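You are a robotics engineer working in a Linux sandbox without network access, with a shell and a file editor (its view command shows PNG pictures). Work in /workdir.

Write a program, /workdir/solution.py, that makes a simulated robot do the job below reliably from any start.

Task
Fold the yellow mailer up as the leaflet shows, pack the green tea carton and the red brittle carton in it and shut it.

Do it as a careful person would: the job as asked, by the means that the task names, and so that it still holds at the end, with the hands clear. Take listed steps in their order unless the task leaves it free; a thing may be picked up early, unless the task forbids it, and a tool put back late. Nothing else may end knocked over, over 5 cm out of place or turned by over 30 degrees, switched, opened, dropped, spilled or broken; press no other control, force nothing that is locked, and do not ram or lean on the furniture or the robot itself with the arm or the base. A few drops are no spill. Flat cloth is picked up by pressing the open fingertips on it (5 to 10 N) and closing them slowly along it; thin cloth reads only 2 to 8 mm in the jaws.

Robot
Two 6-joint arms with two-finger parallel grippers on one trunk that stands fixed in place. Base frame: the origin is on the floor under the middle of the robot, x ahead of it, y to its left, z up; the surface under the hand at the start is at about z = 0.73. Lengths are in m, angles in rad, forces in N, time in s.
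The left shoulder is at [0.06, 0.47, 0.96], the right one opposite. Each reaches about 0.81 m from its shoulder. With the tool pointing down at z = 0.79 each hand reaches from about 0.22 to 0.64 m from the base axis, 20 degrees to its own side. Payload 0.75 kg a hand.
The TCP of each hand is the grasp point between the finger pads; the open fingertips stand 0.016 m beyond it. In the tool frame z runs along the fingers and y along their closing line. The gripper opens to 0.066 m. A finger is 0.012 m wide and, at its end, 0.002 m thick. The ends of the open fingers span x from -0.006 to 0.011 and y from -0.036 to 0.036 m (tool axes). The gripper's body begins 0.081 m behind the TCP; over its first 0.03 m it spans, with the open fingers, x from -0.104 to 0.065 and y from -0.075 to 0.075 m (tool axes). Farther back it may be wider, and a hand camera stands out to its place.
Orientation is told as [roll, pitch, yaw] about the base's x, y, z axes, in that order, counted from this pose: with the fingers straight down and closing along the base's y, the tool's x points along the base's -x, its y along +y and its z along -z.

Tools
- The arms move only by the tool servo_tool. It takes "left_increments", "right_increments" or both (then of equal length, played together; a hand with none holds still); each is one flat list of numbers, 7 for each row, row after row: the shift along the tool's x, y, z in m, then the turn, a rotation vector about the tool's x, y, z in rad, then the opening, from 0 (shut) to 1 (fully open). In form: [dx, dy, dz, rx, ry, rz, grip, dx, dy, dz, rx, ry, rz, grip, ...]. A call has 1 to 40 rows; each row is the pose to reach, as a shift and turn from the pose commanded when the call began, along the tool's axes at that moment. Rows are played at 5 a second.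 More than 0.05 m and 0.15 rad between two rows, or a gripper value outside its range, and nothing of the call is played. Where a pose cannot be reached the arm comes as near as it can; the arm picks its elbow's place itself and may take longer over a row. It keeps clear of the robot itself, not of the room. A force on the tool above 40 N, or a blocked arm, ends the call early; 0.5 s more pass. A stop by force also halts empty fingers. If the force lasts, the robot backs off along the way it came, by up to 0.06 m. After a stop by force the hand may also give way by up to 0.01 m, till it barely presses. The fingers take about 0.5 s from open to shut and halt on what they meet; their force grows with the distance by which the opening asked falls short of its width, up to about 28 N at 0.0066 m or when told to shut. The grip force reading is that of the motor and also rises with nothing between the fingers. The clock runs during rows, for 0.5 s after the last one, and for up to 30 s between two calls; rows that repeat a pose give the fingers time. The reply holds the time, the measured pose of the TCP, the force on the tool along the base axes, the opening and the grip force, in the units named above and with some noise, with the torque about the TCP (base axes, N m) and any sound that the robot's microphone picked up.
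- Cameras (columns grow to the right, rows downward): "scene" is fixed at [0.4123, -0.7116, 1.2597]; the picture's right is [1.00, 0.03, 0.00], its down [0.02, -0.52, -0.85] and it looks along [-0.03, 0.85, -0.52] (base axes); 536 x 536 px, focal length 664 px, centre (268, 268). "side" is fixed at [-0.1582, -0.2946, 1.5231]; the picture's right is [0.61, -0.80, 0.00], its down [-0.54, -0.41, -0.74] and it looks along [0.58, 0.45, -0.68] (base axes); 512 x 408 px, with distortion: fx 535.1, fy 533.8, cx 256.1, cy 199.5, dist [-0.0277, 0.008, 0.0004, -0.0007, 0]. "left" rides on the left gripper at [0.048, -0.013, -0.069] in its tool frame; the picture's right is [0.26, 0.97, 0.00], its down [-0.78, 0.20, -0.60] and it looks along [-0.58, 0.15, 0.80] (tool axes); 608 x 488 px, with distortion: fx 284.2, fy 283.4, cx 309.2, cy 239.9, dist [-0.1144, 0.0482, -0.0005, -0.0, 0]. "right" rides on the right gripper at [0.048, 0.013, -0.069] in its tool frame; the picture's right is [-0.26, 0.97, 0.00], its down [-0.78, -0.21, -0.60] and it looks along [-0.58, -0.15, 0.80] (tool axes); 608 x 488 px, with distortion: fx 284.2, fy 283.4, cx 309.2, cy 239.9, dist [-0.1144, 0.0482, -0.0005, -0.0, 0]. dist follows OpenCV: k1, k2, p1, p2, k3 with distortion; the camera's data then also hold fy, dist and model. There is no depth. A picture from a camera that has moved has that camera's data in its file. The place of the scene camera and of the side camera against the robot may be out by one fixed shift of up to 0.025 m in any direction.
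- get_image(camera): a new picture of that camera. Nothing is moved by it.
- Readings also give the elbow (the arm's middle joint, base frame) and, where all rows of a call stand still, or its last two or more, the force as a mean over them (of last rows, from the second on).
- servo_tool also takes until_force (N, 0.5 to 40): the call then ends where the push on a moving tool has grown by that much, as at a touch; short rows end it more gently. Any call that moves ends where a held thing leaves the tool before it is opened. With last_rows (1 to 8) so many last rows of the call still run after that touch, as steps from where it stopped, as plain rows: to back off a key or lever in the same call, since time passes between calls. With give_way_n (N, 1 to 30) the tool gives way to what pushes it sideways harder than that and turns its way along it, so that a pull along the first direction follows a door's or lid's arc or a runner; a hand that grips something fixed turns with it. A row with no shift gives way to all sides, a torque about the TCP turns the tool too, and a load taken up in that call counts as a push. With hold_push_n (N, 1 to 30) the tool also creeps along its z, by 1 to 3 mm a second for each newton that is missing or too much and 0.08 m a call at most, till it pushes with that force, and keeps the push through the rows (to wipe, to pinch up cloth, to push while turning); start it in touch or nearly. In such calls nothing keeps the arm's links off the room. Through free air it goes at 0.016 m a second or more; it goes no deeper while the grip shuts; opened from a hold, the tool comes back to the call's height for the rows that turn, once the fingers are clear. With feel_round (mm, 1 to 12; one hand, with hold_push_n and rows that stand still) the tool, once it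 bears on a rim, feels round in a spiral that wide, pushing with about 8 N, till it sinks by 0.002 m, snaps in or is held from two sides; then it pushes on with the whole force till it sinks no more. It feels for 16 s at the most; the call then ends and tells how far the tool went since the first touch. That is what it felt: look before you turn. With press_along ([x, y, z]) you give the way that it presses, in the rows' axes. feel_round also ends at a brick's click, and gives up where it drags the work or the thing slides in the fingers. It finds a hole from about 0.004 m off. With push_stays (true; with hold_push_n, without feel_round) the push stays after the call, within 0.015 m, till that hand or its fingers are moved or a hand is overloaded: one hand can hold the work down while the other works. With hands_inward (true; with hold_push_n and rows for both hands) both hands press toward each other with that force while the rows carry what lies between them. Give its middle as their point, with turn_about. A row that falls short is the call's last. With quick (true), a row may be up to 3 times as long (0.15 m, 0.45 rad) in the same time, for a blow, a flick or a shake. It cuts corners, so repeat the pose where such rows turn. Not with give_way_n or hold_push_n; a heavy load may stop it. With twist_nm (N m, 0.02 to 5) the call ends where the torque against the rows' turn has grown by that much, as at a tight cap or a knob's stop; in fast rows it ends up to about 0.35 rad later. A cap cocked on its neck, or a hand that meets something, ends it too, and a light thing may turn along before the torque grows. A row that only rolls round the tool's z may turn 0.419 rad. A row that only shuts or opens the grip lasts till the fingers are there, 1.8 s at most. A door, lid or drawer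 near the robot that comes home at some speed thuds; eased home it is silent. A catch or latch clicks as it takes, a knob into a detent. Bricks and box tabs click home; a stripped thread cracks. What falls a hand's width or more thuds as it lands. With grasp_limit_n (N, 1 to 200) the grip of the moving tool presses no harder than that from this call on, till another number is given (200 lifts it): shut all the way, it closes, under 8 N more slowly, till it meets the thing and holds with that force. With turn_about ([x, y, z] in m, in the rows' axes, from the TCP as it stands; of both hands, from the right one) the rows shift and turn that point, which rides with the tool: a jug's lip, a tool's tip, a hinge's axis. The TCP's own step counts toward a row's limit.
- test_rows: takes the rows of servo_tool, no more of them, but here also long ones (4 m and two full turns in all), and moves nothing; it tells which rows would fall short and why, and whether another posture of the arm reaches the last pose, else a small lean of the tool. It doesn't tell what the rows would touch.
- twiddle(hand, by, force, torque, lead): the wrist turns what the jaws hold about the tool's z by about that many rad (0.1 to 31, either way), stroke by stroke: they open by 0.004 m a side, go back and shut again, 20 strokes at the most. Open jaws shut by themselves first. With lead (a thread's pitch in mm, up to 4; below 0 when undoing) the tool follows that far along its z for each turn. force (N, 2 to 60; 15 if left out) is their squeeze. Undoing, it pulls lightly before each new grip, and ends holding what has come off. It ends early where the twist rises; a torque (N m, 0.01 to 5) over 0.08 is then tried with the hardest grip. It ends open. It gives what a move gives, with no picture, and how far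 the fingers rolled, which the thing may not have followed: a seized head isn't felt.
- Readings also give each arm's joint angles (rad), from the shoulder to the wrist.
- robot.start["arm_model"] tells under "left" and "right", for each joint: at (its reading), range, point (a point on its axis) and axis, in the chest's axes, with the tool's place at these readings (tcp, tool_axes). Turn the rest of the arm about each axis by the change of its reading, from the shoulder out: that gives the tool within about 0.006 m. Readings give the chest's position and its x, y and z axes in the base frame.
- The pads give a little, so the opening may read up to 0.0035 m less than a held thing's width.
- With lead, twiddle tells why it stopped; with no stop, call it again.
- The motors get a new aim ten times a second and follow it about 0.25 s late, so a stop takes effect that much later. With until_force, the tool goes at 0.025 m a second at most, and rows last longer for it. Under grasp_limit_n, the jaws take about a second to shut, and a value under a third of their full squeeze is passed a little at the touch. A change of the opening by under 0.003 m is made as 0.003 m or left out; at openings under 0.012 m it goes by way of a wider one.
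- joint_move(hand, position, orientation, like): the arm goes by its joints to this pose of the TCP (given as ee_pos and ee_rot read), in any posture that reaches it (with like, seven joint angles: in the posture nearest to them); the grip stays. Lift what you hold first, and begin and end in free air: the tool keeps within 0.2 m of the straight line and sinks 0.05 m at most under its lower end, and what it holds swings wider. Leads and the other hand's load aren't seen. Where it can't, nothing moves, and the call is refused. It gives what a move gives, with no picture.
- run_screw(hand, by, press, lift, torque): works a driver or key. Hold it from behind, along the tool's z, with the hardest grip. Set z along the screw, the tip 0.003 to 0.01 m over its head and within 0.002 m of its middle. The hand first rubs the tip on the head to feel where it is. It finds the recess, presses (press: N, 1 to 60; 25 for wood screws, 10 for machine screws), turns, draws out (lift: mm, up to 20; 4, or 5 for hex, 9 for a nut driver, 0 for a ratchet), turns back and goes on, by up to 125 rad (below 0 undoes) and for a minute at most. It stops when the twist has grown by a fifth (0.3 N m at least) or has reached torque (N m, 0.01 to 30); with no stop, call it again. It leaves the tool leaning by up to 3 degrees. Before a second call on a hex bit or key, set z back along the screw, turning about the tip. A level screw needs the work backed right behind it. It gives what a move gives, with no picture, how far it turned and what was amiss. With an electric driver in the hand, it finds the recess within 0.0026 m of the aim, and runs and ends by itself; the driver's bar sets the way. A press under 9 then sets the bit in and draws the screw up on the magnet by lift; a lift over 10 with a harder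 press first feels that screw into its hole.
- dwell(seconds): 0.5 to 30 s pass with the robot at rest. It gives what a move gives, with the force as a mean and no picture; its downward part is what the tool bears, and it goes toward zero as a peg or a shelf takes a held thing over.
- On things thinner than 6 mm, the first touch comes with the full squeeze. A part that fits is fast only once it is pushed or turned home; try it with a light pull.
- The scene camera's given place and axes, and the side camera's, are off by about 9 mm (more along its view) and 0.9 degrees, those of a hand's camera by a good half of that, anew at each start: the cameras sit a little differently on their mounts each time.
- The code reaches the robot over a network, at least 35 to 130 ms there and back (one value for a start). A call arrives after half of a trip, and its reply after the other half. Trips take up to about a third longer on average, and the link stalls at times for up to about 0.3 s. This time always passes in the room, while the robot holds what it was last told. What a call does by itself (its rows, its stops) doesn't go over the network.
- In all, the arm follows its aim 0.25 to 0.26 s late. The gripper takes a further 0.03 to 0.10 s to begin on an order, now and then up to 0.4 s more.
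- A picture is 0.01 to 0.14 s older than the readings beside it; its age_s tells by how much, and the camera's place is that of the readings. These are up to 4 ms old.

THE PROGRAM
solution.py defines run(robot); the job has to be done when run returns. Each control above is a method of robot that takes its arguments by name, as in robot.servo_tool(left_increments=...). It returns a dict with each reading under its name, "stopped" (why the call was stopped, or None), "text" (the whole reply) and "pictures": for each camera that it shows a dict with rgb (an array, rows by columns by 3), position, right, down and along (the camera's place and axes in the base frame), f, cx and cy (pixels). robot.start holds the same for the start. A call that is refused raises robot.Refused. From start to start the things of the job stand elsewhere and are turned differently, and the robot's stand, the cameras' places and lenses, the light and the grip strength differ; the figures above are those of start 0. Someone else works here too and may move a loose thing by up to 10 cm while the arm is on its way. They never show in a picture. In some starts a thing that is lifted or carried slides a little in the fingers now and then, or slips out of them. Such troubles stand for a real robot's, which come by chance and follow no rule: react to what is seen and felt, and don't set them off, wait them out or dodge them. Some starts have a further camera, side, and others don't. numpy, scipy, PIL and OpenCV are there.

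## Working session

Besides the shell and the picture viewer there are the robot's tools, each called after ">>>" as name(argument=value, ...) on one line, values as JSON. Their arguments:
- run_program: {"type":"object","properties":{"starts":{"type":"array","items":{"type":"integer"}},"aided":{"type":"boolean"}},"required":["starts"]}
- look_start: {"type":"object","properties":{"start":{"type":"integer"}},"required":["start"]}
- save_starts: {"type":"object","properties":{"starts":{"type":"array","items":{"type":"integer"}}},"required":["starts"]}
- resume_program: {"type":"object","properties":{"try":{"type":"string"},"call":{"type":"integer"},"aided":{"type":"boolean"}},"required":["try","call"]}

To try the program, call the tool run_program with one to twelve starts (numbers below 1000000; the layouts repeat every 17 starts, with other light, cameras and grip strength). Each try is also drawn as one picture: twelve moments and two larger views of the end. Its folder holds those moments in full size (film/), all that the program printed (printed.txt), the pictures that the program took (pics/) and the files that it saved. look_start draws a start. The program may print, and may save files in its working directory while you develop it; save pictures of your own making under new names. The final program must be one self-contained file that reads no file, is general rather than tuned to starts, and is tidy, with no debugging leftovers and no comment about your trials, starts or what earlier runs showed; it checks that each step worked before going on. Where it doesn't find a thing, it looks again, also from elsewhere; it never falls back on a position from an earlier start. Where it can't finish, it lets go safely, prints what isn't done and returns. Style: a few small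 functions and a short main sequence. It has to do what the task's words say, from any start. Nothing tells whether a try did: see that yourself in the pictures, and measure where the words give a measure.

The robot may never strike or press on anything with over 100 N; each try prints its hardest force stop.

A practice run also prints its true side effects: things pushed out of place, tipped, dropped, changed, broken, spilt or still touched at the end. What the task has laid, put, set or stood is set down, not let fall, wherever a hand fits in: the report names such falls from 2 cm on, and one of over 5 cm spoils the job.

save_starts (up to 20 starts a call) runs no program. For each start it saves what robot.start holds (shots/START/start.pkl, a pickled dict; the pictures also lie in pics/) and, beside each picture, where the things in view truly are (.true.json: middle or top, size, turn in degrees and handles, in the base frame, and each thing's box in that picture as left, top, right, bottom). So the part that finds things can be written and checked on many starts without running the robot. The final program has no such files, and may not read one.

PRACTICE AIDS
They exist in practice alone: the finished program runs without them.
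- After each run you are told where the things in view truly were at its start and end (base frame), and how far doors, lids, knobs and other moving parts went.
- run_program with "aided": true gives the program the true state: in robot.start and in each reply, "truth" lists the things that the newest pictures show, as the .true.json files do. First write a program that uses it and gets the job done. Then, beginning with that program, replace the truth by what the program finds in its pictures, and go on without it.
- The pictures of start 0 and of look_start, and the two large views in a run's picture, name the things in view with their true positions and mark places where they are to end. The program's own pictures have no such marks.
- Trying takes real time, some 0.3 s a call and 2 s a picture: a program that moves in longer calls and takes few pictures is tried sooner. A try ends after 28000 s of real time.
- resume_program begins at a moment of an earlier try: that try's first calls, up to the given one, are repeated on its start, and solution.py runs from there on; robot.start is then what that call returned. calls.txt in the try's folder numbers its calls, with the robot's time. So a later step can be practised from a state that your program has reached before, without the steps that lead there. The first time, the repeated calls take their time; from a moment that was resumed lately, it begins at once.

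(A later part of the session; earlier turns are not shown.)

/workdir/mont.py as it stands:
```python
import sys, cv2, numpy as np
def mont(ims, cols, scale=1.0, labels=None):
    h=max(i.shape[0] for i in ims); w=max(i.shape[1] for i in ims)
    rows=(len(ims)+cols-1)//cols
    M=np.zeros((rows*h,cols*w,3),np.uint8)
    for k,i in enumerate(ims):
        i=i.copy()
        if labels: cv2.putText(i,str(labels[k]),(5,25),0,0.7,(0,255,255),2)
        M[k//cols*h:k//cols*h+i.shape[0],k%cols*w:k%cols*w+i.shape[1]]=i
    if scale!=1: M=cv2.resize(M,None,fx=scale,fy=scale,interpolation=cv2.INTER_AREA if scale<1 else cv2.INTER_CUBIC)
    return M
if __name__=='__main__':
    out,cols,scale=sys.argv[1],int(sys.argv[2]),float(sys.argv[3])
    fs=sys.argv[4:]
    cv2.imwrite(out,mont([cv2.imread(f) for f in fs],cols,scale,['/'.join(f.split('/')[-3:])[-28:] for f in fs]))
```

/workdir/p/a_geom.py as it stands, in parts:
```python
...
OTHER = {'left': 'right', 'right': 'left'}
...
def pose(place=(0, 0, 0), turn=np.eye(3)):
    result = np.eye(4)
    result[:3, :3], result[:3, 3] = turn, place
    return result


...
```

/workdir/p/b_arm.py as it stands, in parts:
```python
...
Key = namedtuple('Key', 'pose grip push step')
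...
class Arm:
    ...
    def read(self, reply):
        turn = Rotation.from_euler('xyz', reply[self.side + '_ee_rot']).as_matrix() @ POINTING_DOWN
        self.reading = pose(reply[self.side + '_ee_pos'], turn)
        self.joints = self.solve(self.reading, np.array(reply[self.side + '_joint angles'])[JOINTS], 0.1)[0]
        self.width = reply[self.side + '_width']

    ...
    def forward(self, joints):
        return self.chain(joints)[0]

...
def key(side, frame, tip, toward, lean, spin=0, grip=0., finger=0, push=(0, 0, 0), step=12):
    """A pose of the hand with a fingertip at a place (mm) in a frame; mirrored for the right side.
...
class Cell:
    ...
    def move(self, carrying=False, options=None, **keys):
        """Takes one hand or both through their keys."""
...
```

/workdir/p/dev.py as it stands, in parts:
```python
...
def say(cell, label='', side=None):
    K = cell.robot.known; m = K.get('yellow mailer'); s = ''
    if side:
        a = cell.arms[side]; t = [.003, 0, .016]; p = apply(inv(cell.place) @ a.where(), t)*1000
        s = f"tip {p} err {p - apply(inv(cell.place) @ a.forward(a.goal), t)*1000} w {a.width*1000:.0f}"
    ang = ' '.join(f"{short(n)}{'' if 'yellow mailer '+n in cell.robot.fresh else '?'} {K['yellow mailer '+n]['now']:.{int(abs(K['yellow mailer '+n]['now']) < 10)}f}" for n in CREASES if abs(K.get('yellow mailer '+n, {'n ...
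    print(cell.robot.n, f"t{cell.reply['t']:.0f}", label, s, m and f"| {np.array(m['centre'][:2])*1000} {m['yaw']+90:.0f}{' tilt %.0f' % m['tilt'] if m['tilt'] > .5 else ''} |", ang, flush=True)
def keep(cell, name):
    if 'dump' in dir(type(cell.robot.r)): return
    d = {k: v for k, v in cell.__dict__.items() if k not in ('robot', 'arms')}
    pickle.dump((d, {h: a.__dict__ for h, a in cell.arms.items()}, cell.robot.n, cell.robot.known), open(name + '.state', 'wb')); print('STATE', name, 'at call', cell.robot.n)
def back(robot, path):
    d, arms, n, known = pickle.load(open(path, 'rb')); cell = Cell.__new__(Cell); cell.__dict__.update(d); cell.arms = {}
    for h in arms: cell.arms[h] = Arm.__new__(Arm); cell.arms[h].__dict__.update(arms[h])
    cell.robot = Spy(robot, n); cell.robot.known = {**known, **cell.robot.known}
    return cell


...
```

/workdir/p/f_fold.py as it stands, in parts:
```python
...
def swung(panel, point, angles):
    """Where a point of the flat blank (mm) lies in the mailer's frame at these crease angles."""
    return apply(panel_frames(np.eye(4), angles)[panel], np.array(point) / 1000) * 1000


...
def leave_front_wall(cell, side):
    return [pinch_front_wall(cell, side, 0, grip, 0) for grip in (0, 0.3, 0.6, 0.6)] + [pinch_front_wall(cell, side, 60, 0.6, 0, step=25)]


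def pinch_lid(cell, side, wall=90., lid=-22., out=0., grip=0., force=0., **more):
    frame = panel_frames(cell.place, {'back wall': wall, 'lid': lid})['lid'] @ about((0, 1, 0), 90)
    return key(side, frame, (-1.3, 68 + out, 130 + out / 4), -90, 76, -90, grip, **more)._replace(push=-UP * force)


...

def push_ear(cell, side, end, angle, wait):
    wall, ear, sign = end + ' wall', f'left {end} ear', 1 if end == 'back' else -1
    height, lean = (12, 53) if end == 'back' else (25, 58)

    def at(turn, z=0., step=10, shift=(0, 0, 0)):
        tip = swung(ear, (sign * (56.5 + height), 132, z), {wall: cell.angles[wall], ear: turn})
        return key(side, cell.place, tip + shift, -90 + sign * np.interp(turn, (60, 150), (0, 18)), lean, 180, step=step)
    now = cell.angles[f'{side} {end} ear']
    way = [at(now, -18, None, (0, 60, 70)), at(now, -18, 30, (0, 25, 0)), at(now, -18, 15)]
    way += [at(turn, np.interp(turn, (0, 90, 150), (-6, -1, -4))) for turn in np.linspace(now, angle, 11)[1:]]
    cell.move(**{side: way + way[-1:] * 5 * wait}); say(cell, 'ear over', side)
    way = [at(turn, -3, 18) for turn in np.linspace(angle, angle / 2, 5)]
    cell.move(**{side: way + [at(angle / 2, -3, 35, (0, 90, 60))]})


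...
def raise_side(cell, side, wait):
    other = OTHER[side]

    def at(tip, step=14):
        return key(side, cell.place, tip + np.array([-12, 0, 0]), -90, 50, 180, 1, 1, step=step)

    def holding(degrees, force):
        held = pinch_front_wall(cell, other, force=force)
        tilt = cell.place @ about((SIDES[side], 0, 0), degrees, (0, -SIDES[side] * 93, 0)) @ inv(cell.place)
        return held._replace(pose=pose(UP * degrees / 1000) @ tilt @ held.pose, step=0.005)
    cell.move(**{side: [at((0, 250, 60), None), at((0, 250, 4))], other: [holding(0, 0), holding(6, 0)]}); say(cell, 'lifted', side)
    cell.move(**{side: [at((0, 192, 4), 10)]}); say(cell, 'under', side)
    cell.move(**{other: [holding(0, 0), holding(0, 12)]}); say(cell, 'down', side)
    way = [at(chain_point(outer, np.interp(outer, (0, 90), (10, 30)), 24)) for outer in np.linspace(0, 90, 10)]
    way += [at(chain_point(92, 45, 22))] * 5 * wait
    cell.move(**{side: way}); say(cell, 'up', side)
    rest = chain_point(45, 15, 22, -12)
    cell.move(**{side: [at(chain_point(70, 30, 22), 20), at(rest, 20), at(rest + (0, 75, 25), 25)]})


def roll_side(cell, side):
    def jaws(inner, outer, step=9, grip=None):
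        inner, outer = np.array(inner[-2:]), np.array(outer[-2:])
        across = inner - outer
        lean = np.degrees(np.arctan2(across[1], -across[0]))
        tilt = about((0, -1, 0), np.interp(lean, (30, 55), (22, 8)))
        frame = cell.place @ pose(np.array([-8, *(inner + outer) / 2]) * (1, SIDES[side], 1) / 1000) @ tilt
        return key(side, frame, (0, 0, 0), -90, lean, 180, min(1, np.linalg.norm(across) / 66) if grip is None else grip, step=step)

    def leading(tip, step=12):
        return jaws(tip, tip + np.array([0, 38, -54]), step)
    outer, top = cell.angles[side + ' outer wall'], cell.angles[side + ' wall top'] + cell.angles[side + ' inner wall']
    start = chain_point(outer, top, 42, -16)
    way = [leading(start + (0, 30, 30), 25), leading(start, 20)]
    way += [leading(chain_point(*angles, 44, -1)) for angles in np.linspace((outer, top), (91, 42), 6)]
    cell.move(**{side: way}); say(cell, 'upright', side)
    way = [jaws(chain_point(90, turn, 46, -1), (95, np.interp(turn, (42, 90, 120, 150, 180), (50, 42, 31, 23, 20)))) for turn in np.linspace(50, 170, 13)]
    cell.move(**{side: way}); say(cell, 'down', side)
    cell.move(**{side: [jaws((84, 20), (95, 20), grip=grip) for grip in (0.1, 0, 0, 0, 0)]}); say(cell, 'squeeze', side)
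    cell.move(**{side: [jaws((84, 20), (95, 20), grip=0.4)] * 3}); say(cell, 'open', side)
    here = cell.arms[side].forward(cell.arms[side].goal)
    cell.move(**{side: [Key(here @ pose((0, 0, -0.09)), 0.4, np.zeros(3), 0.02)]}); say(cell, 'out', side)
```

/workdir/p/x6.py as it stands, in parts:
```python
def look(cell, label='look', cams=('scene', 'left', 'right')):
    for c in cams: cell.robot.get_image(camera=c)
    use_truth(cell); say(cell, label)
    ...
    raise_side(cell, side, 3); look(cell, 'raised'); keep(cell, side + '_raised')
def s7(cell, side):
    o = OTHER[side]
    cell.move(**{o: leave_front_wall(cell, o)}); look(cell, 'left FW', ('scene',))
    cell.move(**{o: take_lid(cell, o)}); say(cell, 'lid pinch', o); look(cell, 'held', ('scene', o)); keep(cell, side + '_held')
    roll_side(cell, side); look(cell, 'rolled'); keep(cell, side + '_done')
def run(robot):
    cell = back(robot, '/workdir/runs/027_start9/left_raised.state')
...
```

>>> resume_program(try="027_start9", call=83, aided=true)

```text
start 9: the program ran to its end; ended at 220 s after 17 calls; force stops 0; side effects: gift box left side is still touched; gift box left inner is still touched; gift box does not stay where it was left; picture: runs/028_start9/film.png
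truly, at the start (base frame, m): yellow mailer middle [0.336, 0.109, 0.731], turned -79.0 degrees; green tea carton middle [0.443, 0.508, 0.739], turned 117.0 degrees; yellow mailer inside top [0.34, 0.11, 0.733], turned -79.0 degrees; red brittle carton middle [0.402, -0.184, 0.738], turned 43.0 degrees; yellow mailer right front ear middle [0.272, -0.02, 0.731], turned to -0.0 degrees (shut 90.0, open 0.0); yellow mailer right outer wall middle [0.361, -0.014, 0.731], turned to -0.0 degrees (shut 90.0, open 0.0); yellow mailer front wall middle [0.249, 0.093, 0.731], turned to 0.0 degrees (shut 90.0, open 0.0); yellow mailer right wall top middle [0.367, -0.049, 0.731], turned to 0.0 degrees (shut 90.0, open 0.0); yellow mailer right inner wall middle [0.374, -0.084, 0.731], turned to 0.0 degrees (shut 90.0, open 0.0); yellow mailer right back ear middle [0.444, 0.013, 0.731], turned to 0.0 degrees (shut 90.0, open 0.0); yellow mailer back wall middle [0.424, 0.127, 0.731], turned to -0.0 degrees (shut 90.0, open 0.0); yellow mailer left front ear middle [0.228, 0.206, 0.731], turned to -0.0 degrees (shut 90.0, open 0.0); yellow mailer left inner wall middle [0.299, 0.303, 0.731], turned to 0.0 degrees (shut 90.0, open 0.0); yellow mailer left outer wall middle [0.312, 0.233, 0.731], turned to -0.0 degrees (shut 90.0, open 0.0); yellow mailer left wall top middle [0.305, 0.268, 0.731], turned to 0.0 degrees (shut 90.0, open 0.0); yellow mailer right lid wing middle [0.53, 0.039, 0.731], turned to 0.0 degrees (shut 90.0, open 0.0)
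truly, at the end (base frame, m): yellow mailer middle [0.264, 0.122, 0.774], turned -101.0 degrees; green tea carton middle [0.443, 0.508, 0.739], turned 117.0 degrees; yellow mailer inside top [0.268, 0.122, 0.775], turned -101.0 degrees; red brittle carton middle [0.402, -0.184, 0.738], turned 43.0 degrees; yellow mailer left wall top middle [0.297, 0.197, 0.855], turned to 29.4 degrees (shut 90.0, open 0.0); yellow mailer left inner wall middle [0.288, 0.179, 0.832], turned to 108.6 degrees (shut 90.0, open 0.0); yellow mailer left outer wall middle [0.289, 0.206, 0.822], turned to 89.2 degrees (shut 90.0, open 0.0); yellow mailer left front ear middle [0.255, 0.206, 0.831], turned to 92.5 degrees (shut 90.0, open 0.0); yellow mailer left back ear middle [0.333, 0.195, 0.815], turned to 89.1 degrees (shut 90.0, open 0.0); yellow mailer right lid wing middle [0.358, -0.018, 0.84], turned to 2.3 degrees (shut 90.0, open 0.0); yellow mailer front wall middle [0.214, 0.124, 0.82], turned to 83.6 degrees (shut 90.0, open 0.0); yellow mailer right back ear middle [0.315, -0.005, 0.763], turned to -0.8 degrees (shut 90.0, open 0.0); yellow mailer left lid wing middle [0.392, 0.186, 0.88], turned to 18.8 degrees (shut 90.0, open 0.0); yellow mailer back wall middle [0.337, 0.106, 0.785], turned to 67.0 degrees (shut 90.0, open 0.0); yellow mailer right inner wall middle [0.228, -0.069, 0.746], turned to 2.5 degrees (shut 90.0, open 0.0); yellow mailer right wall top middle [0.234, -0.034, 0.748], turned to 2.9 degrees (shut 90.0, open 0.0)
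truly, parts that move: yellow mailer right front ear turns from 90 (shut) to 0 (open) degrees: -0 at the start, -8.4 to -0 on the way, -8.4 at the end; yellow mailer right outer wall turns from 90 (shut) to 0 (open) degrees: -0 at the start, -0 to 2.3 on the way, 0.7 at the end; yellow mailer front wall turns from 90 (shut) to 0 (open) degrees: 0 at the start, 0 to 89.9 on the way, 83.6 at the end; yellow mailer right wall top turns from 90 (shut) to 0 (open) degrees: 0 at the start, -0.4 to 2.9 on the way, 2.9 at the end; yellow mailer right inner wall turns from 90 (shut) to 0 (open) degrees: 0 at the start, 0 to 2.5 on the way, 2.5 at the end; yellow mailer right back ear turns from 90 (shut) to 0 (open) degrees: 0 at the start, -0.9 to 0 on the way, -0.8 at the end; yellow mailer back wall turns from 90 (shut) to 0 (open) degrees: -0 at the start, -0 to 80.5 on the way, 67 at the end; yellow mailer left front ear turns from 90 (shut) to 0 (open) degrees: -0 at the start, -0 to 159.2 on the way, 92.5 at the end
85 t193 left FW  | [356.  95.] -3 | FW 84 BW 75 lid 0.9 LFE 92 LBE? 92 LOW 47 LWT 10 LIW 1.4 LLW 19 RFE -8.4 RBE -0.9 ROW 0.7 RWT? 1.2
86 t200 lid pinch tip [ 61.9 -69.5  70.3] err [ 2.2 -1.5 -3.9] w 2 | [328.  91.] -4 tilt 2 | FW? 84 BW 69 lid 0.5 LFE? 92 LBE? 92 LOW 47 LWT 10 LIW 1.4 LLW 19 RFE -8.4 RBE -0.9 ROW 0.5 RWT 1.2
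88 t200 held  | [328.  91.] -4 tilt 1 | FW? 84 BW 69 lid 0.5 LFE? 92 LBE? 92 LOW 47 LWT 10 LIW 1.4 LLW 19 RFE -8.4 RBE -0.9 ROW 0.5 RWT 1.2
STATE left_held at call 88
89 t204 upright tip [-7.3 81.9 79.3] err [ 0.7  1.6 -0. ] w 66 | [326.  90.] -3 | FW 84 BW 67 LFE 105 LBE 95 LOW 92 LWT 26 LIW 11 LLW 19 RFE? -8.4 RBE -0.9 ROW 0.5 RWT? 1.2
90 t211 down tip [-1.1 73.9 36.2] err [  6.9 -11.8  14.7] w 36 | [325.  90.] -4 | FW 84 BW 66 lid 1.0 LFE 92 LBE 89 LOW 89 LWT 36 LIW 105 LLW 19 RFE? -8.4 RBE -0.9 RWT? 1.2
91 t212 squeeze tip [-1.6 73.6 37.4] err [  6.4 -15.9  17.4] w 36 | [325.  90.] -4 | FW 84 BW 67 lid 1.0 LFE 92 LBE 89 LOW 89 LWT 33 LIW 108 LLW 19 RFE? -8.4 RBE -0.9 RWT? 1.2
TEXT 92 ["left hand out of reach, approached as far as the arm can: row 1 (row 1: the arm can't take that pose from this posture; short by 0.0 m and 0.07 rad)"]
92 t214 open tip [-1.7 73.3 37.8] err [  6.3 -16.2  17.8] w 36 | [325.  90.] -4 | FW 84 BW 67 lid 0.9 LFE 92 LBE 89 LOW 89 LWT 32 LIW 109 LLW 19 RFE? -8.4 RBE -0.9 RWT? 1.2
93 t216 out tip [-38.5  88.5 104.3] err [ 3.2 -1.   0.8] w 33 | [274. 111.] -2 tilt 28 | FW 84 BW 67 lid 25 LFE 92 LBE 89 LOW 89 LWT 30 LIW 109 LLW 19 RFE? -8.4 RBE -0.9 ROW 0.7 RWT? 1.2
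96 t216 rolled  | [274. 111.] -2 tilt 28 | FW 84 BW 67 lid 25 LFE 92 LBE 89 LOW 89 LWT 30 LIW 109 LLW 19 RFE? -8.4 RBE -0.9 ROW 0.7 RWT? 1.2
STATE left_done at call 96
100 t220 free  | [264. 122.] -11 tilt 18 | FW 84 BW 67 lid? 25 LFE 92 LBE 89 LOW 89 LWT 29 LIW 109 LLW 19 RFE? -8.4 RBE -0.8 ROW? 0.7 RWT 2.9 RIW 2.5 RLW 2.3
```

```bash
cd /workdir && python3 - <<'E'
s=open('p/f_fold.py').read()
a=s.index('def pinch_lid'); b=s.index('def push_ear')
s=s[:a]+'''def behind_back_wall(cell, side, wall, gap=0., y=70, **more):
    return key(side, cell.place, swung('back wall', (108, y, -2 - gap), {'back wall': wall}), -113, 70, -90, **more)


'''+s[b:]
a=s.index("    cell.move(**{side: [jaws((84, 20), (95, 20), grip=grip)")
s=s[:a].replace("np.linspace(50, 170, 13)","np.linspace(50, 150, 11)")+'''    other = OTHER[side]
    cell.move(**{other: leave_front_wall(cell, other) + [behind_back_wall(cell, other, 75, 25, 190, step=None)]}); look(cell, 'left FW', ('scene',))
    cell.move(**{other: [behind_back_wall(cell, other, 75, 15, step=25), behind_back_wall(cell, other, 92, step=5)]}); say(cell, 'pushed', other)
    cell.move(**{side: [jaws((84, 20), (95, 20), 5, grip) for grip in (0.3, 0.1, 0, 0, 0, 0)]}); say(cell, 'squeeze', side)
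    cell.move(**{side: [jaws((84, 20), (95, 20), grip=0.4)] * 4}); say(cell, 'open', side)
    here = cell.arms[side].forward(cell.arms[side].goal)
    cell.move(**{side: [Key(here @ pose((0, 0, -0.09)), 0.4, np.zeros(3), 0.02)]}); say(cell, 'out', side)
    cell.move(**{other: [behind_back_wall(cell, other, 75, 15, step=8), behind_back_wall(cell, other, 75, 25, 190, step=25)]}); say(cell, 'free', other)
'''
open('p/f_fold.py','w').write(s)
s=open('p/x6.py').read()
s=s[:s.index('def s7')]+'''def s7(cell, side):
    roll_side(cell, side); look(cell, 'rolled'); keep(cell, side + '_done')
def run(robot):
    cell = back(robot, '/workdir/runs/027_start9/left_raised.state')
    s7(cell, 'left')
'''
open('p/x6.py','w').write(s)
E
time python3 rep.py p/x6.py "sim.cardmu=0.7; load('raised'); r.rest[:, r.names.index('back wall')]=1.31; r.film(.9); s7(cell,'left'); sheet.update(k=12,views=[(180,10),(-60,30)],span=.22,n=220)"; ./mkp p/x6.py
```

```text
1 t56 upright tip [-7.2 81.  79.9] err [0.8 0.7 0.6] w 66 | [361.4  94.5] -4 | FW 87 BW 73 lid -0.9 LFE 89 LBE 92 LOW 84 LWT 30 LIW 23 LLW 20 RFE -8.0
2 t61 down tip [-5.8 77.7 29.4] err [ 2.2 -0.6  3.1] w 34 | [362.   94.2] -5 | FW 87 BW 74 lid -0.9 LFE 89 LBE 94 LOW 90 LWT 64 LIW 83 LLW 20 RFE -8.0
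4 t65 left FW  | [357.4  92.1] -7 | FW 85 BW 74 lid -4.6 LFE 89 LBE 88 LOW 88 LWT 65 LIW 84 LLW 20 RFE -8.0 RLW -6.7
5 t68 pushed tip [ 63.9 -73.4  52.9] err [ 5.9 -3.4  0. ] w -2 | [349.4  92.1] -12 tilt 4 | FW 85 BW 74 lid -2.7 LFE 89 LBE 89 LOW 88 LWT 65 LIW 86 LLW 20 RFE -8.0 ROW -1.0 RLW 2.4
6 t70 squeeze tip [-7.4 82.5 24.6] err [ 0.6 -7.   4.6] w 8 | [351.8  82.9] -9 tilt 3 | FW 85 BW 73 lid -5.3 LFE 89 LBE 90 LOW 89 LWT 65 LIW 115 LLW 20 RFE -8.0 ROW -1.2 RLW 7.5
7 t72 open tip [-8.  84.  22.9] err [ 0.  -5.5  2.9] w 27 | [347.5  91.4] -12 tilt 4 | FW 85 BW 73 lid -3.8 LFE 89 LBE 91 LOW 89 LWT 60 LIW 103 LLW 20 RFE -8.0 ROW -1.2 RLW 3.7
8 t73 out tip [-42.   90.  102.8] err [-0.3  0.5 -0.7] w 27 | [305.9 112.7] -11 tilt 22 | FW 79 BW 73 lid -4.3 LFE 89 LBE 89 LOW 88 LWT 58 LIW 100 LLW 20 RFE -8.0 ROW -0.5 RLW 1.0
9 t76 free tip [  97.2 -189.9   43.7] err [ 0.   0.1 -0. ] w -2 | [305.6 112.8] -11 tilt 22 | FW 79 BW 73 lid -4.3 LFE 89 LBE 89 LOW 88 LWT 58 LIW 100 LLW 20 RFE -8.0 RLW 1.0
12 t76 rolled  | [305.6 112.8] -11 tilt 22 | FW 79 BW 73 lid -4.3 LFE 89 LBE 89 LOW 88 LWT 58 LIW 100 LLW 20 RFE -8.0 RLW 1.0
   HITS {'front wall/right finger1': 23.1, 'front wall/right finger-1': 28.1, 'left inner wall/left finger-1': 34.3, 'left outer wall/left finger1': 25.0, 'right rail/right lid wing': 0.9, 'right lid wing/right finger1': 7.0, 'right back ear/right finger1': 2.3, 'back wall/right finger1': 5.7, 'front wall/left finger-1': 0.4, 'red brittle carton/right cam': 1.0}
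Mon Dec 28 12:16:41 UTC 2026
real	0m6.878s
user	0m6.120s
sys	0m0.245s
```

```bash
cd /workdir
wc -l src/*.py geo.py flat.py; cat src/base2.py src/flatfit.py geo.py
```

```text
   31 src/base0.py
   28 src/base1.py
   91 src/base2.py
   13 src/e1.py
   14 src/e10.py
   20 src/e11.py
   12 src/e12.py
   18 src/e2.py
   22 src/e3.py
   24 src/e4.py
   20 src/e5.py
   20 src/e6.py
   12 src/e7.py
   17 src/e8.py
   16 src/e9.py
   55 src/flatfit.py
   37 src/kin.py
   34 src/mot.py
   36 geo.py
   56 flat.py
  576 total
from scipy.optimize import least_squares
HANDS = ('left', 'right')
def planar(x, y, a, z=0.73): return pose([x, y, z], exp([0, 0, a]))
class Bot:
    def __init__(s, robot):
        s.r = robot; s.last = robot.start
        s.kin = {h: Kin(robot.start, h) for h in HANDS}
        s.cmd = {h: s.read(h) for h in HANDS}
        s.grip = {h: min(1., robot.start[h+'_width']/0.066) for h in HANDS}
        s.off = {h: np.zeros(6) for h in HANDS}
        s.mount = {h: inv(s.read(h)) @ campose(robot.start['pictures'][h]) for h in HANDS}
        s.log = [('start', robot.start)]; s.n = 0
    def read(s, h): return pose(s.last[h+'_ee_pos'], rpy(*s.last[h+'_ee_rot']))
    def q(s, h): return s.kin[h].ik(s.read(h), np.array(s.last[h+'_joint angles'])[J6])[0]
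    def true(s, h): return s.kin[h].fk(s.q(h) + s.off[h])
    def play(s, paths, grips={}, **kw):
        "paths: hand -> list of commanded poses"
        n = max(len(p) for p in paths.values())
        for a in range(0, n, 40):
            arg = {}
            for h, P in paths.items():
                rows = []; g = grips.get(h, s.grip[h])
                for k in range(a, min(n, a+40)):
                    T = P[min(k, len(P)-1)]; D = inv(s.cmd[h]) @ T
                    gg = g[min(k, len(g)-1)] if np.ndim(g) else g
                    rows += [*D[:3, 3], *log(D[:3, :3]), gg]
                arg[h+'_increments'] = [float(x) for x in rows]; s.cmd[h] = T; s.grip[h] = gg
            s.last = s.r.servo_tool(**arg, **kw); s.n += 1
            s.log.append(('play', dict(s.cmd), s.last))
            if s.last['stopped']: print('STOPPED', s.n, s.last['stopped'])
            extra = [l for l in s.last['text'].split('\n') if not l.startswith(('t:', 'left_', 'right_', 'chest', 'left joints', 'right joints'))]
            if extra: print('TEXT', s.n, extra)
    def qcmd(s, h): return s.kin[h].ik(s.cmd[h], s.q(h))[0]
    def jpath(s, h, T, v=0.035, w=0.12):
        k = s.kin[h]; q0 = s.qcmd(h); q = q0 + s.off[h]
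        for Tk in line(k.fk(q), T, 0.03, 0.1): q, e = k.ik(Tk, q)
        assert e < 1e-4, (h, 'unreachable', q, e)
        q1 = q - s.off[h]
        for n in range(1, 100):
            P = [k.fk(q0 + (q1-q0)*i/n) for i in range(n+1)]
            d = np.array([diff(a, b) for a, b in zip(P, P[1:])])
            if np.linalg.norm(d[:, :3], axis=1).max() < v and np.linalg.norm(d[:, 3:], axis=1).max() < w: return P[1:]
    def pic(s, c):
        r = s.r.get_image(camera=c); s.n += 1; s.log.append(('pic', c, r, s.last)); return r['pictures'][c]
    def save(s):
        pickle.dump(s.log, open('log.pkl', 'wb'))
    def state(s, name):
        d = {k: v for k, v in s.__dict__.items() if k not in ('r', 'log', 'kin')}; d['kin'] = {h: s.kin[h].__dict__ for h in HANDS}
        pickle.dump(d, open(name+'.state', 'wb')); print('STATE', name, 'at call', s.n)
def resume(robot, path):
    b = Bot.__new__(Bot); b.__dict__.update(pickle.load(open(path, 'rb'))); b.r = robot; b.log = []
    for h in HANDS:
        k = Kin.__new__(Kin); k.__dict__.update(b.kin[h]); b.kin[h] = k
    return b
def line(A, B, v, w):
    d = diff(B, A); n = int(max(1, np.ceil(np.linalg.norm(d[:3])/v), np.ceil(np.linalg.norm(d[3:])/w)))
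    return [pose(A[:3, 3] + d[:3]*k/n, exp(d[3:]*k/n) @ A[:3, :3]) for k in range(1, n+1)]
def calibrate(b, M):
    P, N, _ = samples(segs(half, slot)); obs = []; m0 = dict(b.mount); M0 = M.copy()
    views = [(0.02, 0.13, 0.20, 0.45, 0.1, 0.0), (0.0, 0.12, 0.10, 0.6, 0.0, -1.1), (0.04, 0.13, 0.09, 0.7, 0.1, 0.9),
             (-0.02, 0.15, 0.12, 0.25, -0.2, -0.4), (0.06, 0.12, 0.08, 0.75, 0.3, 0.1)]
    for x, y, z, lean, pitch, spin in views:
        paths = {}
        for h, sg in zip(HANDS, (1, -1)):
            R = rpy(-sg*lean, pitch, 0) @ exp([0, 0, -sg*spin])
            paths[h] = b.jpath(h, pose(M[:3, 3] + [x, sg*y, z], R))
        n = max(map(len, paths.values()))
        b.play({h: p + [p[-1]]*(n+1-len(p)) for h, p in paths.items()})
        for h in HANDS:
            c = b.pic(h); C, res, _, A, _ = fit(c, inv(M) @ b.true(h) @ b.mount[h], P, N)
            cov = np.linalg.inv(A) + np.diag(np.r_[[.0004]*3, [.002]*3]**2)
            obs.append((h, b.q(h), C, np.linalg.cholesky(np.linalg.inv(cov)).T))
        sd = np.r_[np.tile(np.r_[.015, .015, .015, .05, .04, .05, [.004, .004, .009], [.008]*3], 2), .02, .02, .002, .05]
        def unpack(y):
            x = y*sd
            for i, h in enumerate(HANDS):
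                b.off[h] = x[12*i:12*i+6]; b.mount[h] = m0[h] @ pose(x[12*i+6:12*i+9], exp(x[12*i+9:12*i+12]))
            return M0 @ pose(x[24:27], exp([0, 0, x[27]]))
        def resid(y):
            M = unpack(y); r = [y]
            for h, q, C, W in obs:
                D = inv(M @ C) @ b.kin[h].fk(q + b.off[h]) @ b.mount[h]; r.append(W @ np.r_[D[:3, 3], log(D[:3, :3])])
            return np.concatenate(r)
        o = least_squares(resid, np.zeros(28), loss='soft_l1', f_scale=2); M = unpack(o.x)
    print('cal', o.cost, (o.x*sd*1000).round(1))
    b.M = M
def truth(r, name): return ([t for t in r['truth'] if t['name'] == name] + [None])[0]
def show(r):
    out = {t['name'][14:]: t['now'] for t in r['truth'] if 'now' in t}
    m = truth(r, 'yellow mailer')
    print('   T', m and (m['centre'], m['yaw'], m['tilt']), ', '.join(f'{k} {v:.0f}' for k, v in sorted(out.items()) if abs(v) > 0.5), '| n', len(out))
def Rc(c): return np.array([c['right'],c['down'],c['along']])
from scipy.ndimage import map_coordinates, gaussian_filter1d
TH=0.0026
half=[(-110.5,0),(-112,5.3),(-115.8,9.1),(-121,10.5),(-121,90),(-119,90),(-117,117),(-104,142),(-63,142),(-60,138),(-60,91),(-57.5,91),(-57.5,158.3),(-53.8,158.3),(-51,228.4),(51,228.4),(53.8,158.3),(57.5,158.3),(57.5,91),(60,91),(60,138),(63,142),(104,142),(117,117),(119,90),(121.5,90),(121.5,82),(124.6,82),(127.5,95),(134.6,108),(147.8,122),(170,138),(205,138),(224,83),(231.4,83),(231.4,77.5),(269,77.5),(279.5,74.7),(287.2,67),(290,56.5),(290,0)]
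slot=[(18,84.3),(41.3,84.3),(41.3,89.2),(18,89.2)]
def segs(half,slot):
    S=[(half[i],half[i+1]) for i in range(len(half)-1)]
    for i in range(4):
        a,b=slot[i],slot[(i+1)%4]; S+=[(a,b),((-b[0],b[1]),(-a[0],a[1]))]
    return S
def samples(S,step=4):
    P=[];N=[];I=[]
    for k,(a,b) in enumerate(S):
        a=np.array(a,float);b=np.array(b,float);L=np.linalg.norm(b-a)
        if L<5: continue
        n=max(1,int(L/step)); t=(b-a)/L
        for s in (np.arange(n)+.5)/n:
            p=a+t*(1.5+s*(L-3))
            for m in (1,-1): P.append([p[0],p[1]*m]);N.append([-t[1],t[0]*m]);I.append((k,s))
    return np.array(P)/1000,np.array(N),np.array(I)
def campose(c): return pose(c['position'],Rot.from_matrix(Rc(c).T).as_matrix())
def pj(c,X):
    u=X[:,:2]/np.maximum(X[:,2:],1e-3); r2=np.minimum((u**2).sum(1),5); d=np.array(c.get('dist',np.zeros(5)))
    f=1+d[0]*r2+d[1]*r2**2
    xx=u[:,0]*f+2*d[2]*u[:,0]*u[:,1]+d[3]*(r2+2*u[:,0]**2); yy=u[:,1]*f+d[2]*(r2+2*u[:,1]**2)+2*d[3]*u[:,0]*u[:,1]
    return np.c_[xx*c['f']+c['cx'],yy*c.get('fy',c['f'])+c['cy']]
def fit(c,C,P,N,ranges=(45,35,25,18,12,8,5,3,2,2)):
    "C: camera pose in mailer frame"
    rgb=c['rgb'].astype('f'); Y=rgb[...,1]-rgb[...,2]; Y=cv2.GaussianBlur(Y,(0,0),0.6)
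    B=cv2.GaussianBlur(rgb,(0,0),1.0); wood=(B[...,0]-B[...,1])/(B.sum(2)+10); yl=(B[...,1]-B[...,2])/(B.sum(2)+10)
    H,W=Y.shape; C0=C.copy()
    for rg in ranges:
        face=((C[:2,3]-P)*N).sum(1)>0
        X=np.c_[P,np.where(face,0.0,TH)]; T3=np.c_[N[:,1],-N[:,0],0*N[:,0]]; N3=np.c_[N,0*N[:,0]]
        tc=lambda X,C=C:(X-C[:3,3])@C[:3,:3]
        Xc=tc(X); u=pj(c,Xc); t=pj(c,tc(X+T3*1e-4))-u; nn=pj(c,tc(X+N3*1e-4))-u
        n=np.c_[t[:,1],-t[:,0]]/(np.linalg.norm(t,axis=1)[:,None]+1e-12); n*=np.sign((n*nn).sum(1))[:,None]
        ok=(Xc[:,2]>0.02)&(u[:,0]>3)&(u[:,0]<W-4)&(u[:,1]>3)&(u[:,1]<H-4)
        s=np.arange(-rg-3,rg+3.01,0.5); U=u[:,None]+s[None,:,None]*n[:,None]
        g=lambda I:cv2.remap(I,U[...,0].astype('f'),U[...,1].astype('f'),cv2.INTER_LINEAR,borderMode=cv2.BORDER_REPLICATE)
        pr=g(Y); d=np.zeros_like(pr); d[:,2:-2]=pr[:,:-4]-pr[:,4:]
        w=g(wood); y=g(yl); good=np.zeros_like(pr); good[:,6:-6]=(y[:,:-12]>0.18)&(w[:,12:]>0.06)
        sc=d*good*np.exp(-0.5*(s/(rg*0.8))**2); k=np.clip(sc.argmax(1),1,len(s)-2); i=np.arange(len(k))
        ok&=(sc[i,k]>3)&(d[i,k]>0.15*pr[i,np.maximum(k-6,0)])
        a,b,e=d[i,k-1],d[i,k],d[i,k+1]; off=s[k]+0.5*np.clip(0.5*(a-e)/np.minimum(a-2*b+e,-1e-3),-1,1)
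        J=np.stack([((pj(c,tc(X,C@pose(v[:3],exp(v[3:]))))-u)*n).sum(1)/1e-5 for v in np.eye(6)*1e-5],1)[ok]
        r=off[ok]; x=np.zeros(6); pri=np.diag(1/np.array([.01]*3+[.05]*3)**2)
        D=inv(C)@C0; x0=np.r_[D[:3,3],log(D[:3,:3])]; sig=max(rg/5,0.4)
        for _ in range(8):
            w=1/(1+((r-J@x)/sig)**2)/sig**2/4; A=(J.T*w)@J+pri; x=np.linalg.solve(A,(J.T*w)@r+pri@x0)
        C=C@pose(x[:3],exp(x[3:]))
    res=np.full(len(P),np.nan); res[ok]=r-J@x
    return C,res,(nn*n).sum(1)*10,A,u
def setcam(c,C):
    c=dict(c); c['position']=C[:3,3]; c['right'],c['down'],c['along']=C[:3,:3].T; return c
import numpy as np, cv2, pickle, json, glob
np.set_printoptions(precision=4, suppress=True, linewidth=200)
def K(c): return np.array([[c['f'],0,c['cx']],[0,c.get('fy',c['f']),c['cy']],[0,0,1.]])
def Rc(c): return np.array([c['right'],c['down'],c['along']])
def ray(c,uv):
    u=cv2.undistortPoints(np.array(uv,float).reshape(-1,1,2),K(c),np.array(c.get('dist',np.zeros(5)),float)).reshape(-1,2)
    return np.c_[u,np.ones(len(u))]@Rc(c)
def onz(c,uv,z):
    d=ray(c,uv); p=np.array(c['position']); return p+d*((z-p[2])/d[:,2])[:,None]
def proj(c,P):
    X=(np.array(P,float).reshape(-1,3)-c['position'])@Rc(c).T
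    return cv2.projectPoints(X,np.zeros(3),np.zeros(3),K(c),np.array(c.get('dist',np.zeros(5)),float))[0].reshape(-1,2)
def start(i): return pickle.load(open(f'/workdir/shots/{i}/start.pkl','rb'))
def truth(i):
    th={}
    for f in glob.glob(f'/workdir/shots/{i}/pics/*.true.json'):
        for t in json.load(open(f))['things']: th[t['name']]=t
    return th
def mframe(m):
    a=np.radians(m['yaw']+90); T=np.eye(4); T[:2,:2]=[[np.cos(a),-np.sin(a)],[np.sin(a),np.cos(a)]]; T[:3,3]=[*m['centre'][:2],0.73]; return T
def ortho(c,M,s=3,z=0.0028,x=(-140,310),y=(-250,250)):
    X,Y=np.meshgrid(np.arange(x[0]*s,x[1]*s)/s/1000,np.arange(y[1]*s,y[0]*s,-1)/s/1000)
    P=np.c_[X.ravel(),Y.ravel(),np.full(X.size,z),np.ones(X.size)]@M.T
    C=(P[:,:3]-c['position'])@Rc(c).T
    u=C[:,:2]/np.maximum(C[:,2:],1e-3); r2=np.minimum((u**2).sum(1),4); d=np.array(c.get('dist',np.zeros(5)))
    f=1+d[0]*r2+d[1]*r2**2
    xx=u[:,0]*f+2*d[2]*u[:,0]*u[:,1]+d[3]*(r2+2*u[:,0]**2); yy=u[:,1]*f+d[2]*(r2+2*u[:,1]**2)+2*d[3]*u[:,0]*u[:,1]
    return cv2.remap(c['rgb'],(xx*c['f']+c['cx']).reshape(X.shape).astype('f'),(yy*c.get('fy',c['f'])+c['cy']).reshape(X.shape).astype('f'),cv2.INTER_CUBIC)
def grid(im,s=3,x=(-140,310),y=(-250,250),step=20):
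    im=im.copy()
    for a in range((x[0]//step+1)*step,x[1],step):
        for b in range((y[0]//step+1)*step,y[1],step):
            cv2.circle(im,(int((a-x[0])*s),int((y[1]-b)*s)),1,(255,255,255),-1)
        cv2.putText(im,str(a),(int((a-x[0])*s)-12,12),0,0.4,(255,255,255))
    for b in range((y[0]//step+1)*step,y[1],step): cv2.putText(im,str(b),(0,int((y[1]-b)*s)+4),0,0.4,(255,255,255))
    return im
```

```bash
cd /workdir && ls shots/3/pics shots/4/pics && python3 - <<'E'
import cv2, numpy as np, glob
from mont import mont
ims=[];lab=[]
for i in (1,5,8,12,14):
    for c in ('scene','side','left','right'):
        f=glob.glob(f'shots/{i}/pics/*{c}.png')
        im=cv2.imread(f[0]) if f else np.zeros((300,300,3),'u1')
        ims.append(cv2.resize(im,(300,int(300*im.shape[0]/im.shape[1])),interpolation=cv2.INTER_AREA)); lab.append(f'{i} {c}')
order=[j*4+k for k in range(4) for j in range(5)]
cv2.imwrite('v/a.png',mont([ims[k] for k in order],5,1,[lab[k] for k in order]))
a=cv2.imread('runs/027_start9/pics/111_left.png'); b=cv2.imread('runs/027_start9/pics/102_left.png')
cv2.imwrite('v/b.png',np.hstack([a,b]))
E
```

```text
shots/3/pics:
000_left.json
000_left.png
000_left.true.json
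000_right.json
000_right.png
000_right.true.json
000_scene.json
000_scene.png
000_scene.true.json
000_side.json
000_side.png
000_side.true.json

shots/4/pics:
000_left.json
000_left.png
000_left.true.json
000_right.json
000_right.png
000_right.true.json
000_scene.json
000_scene.png
000_scene.true.json
000_side.json
000_side.png
000_side.true.json
```

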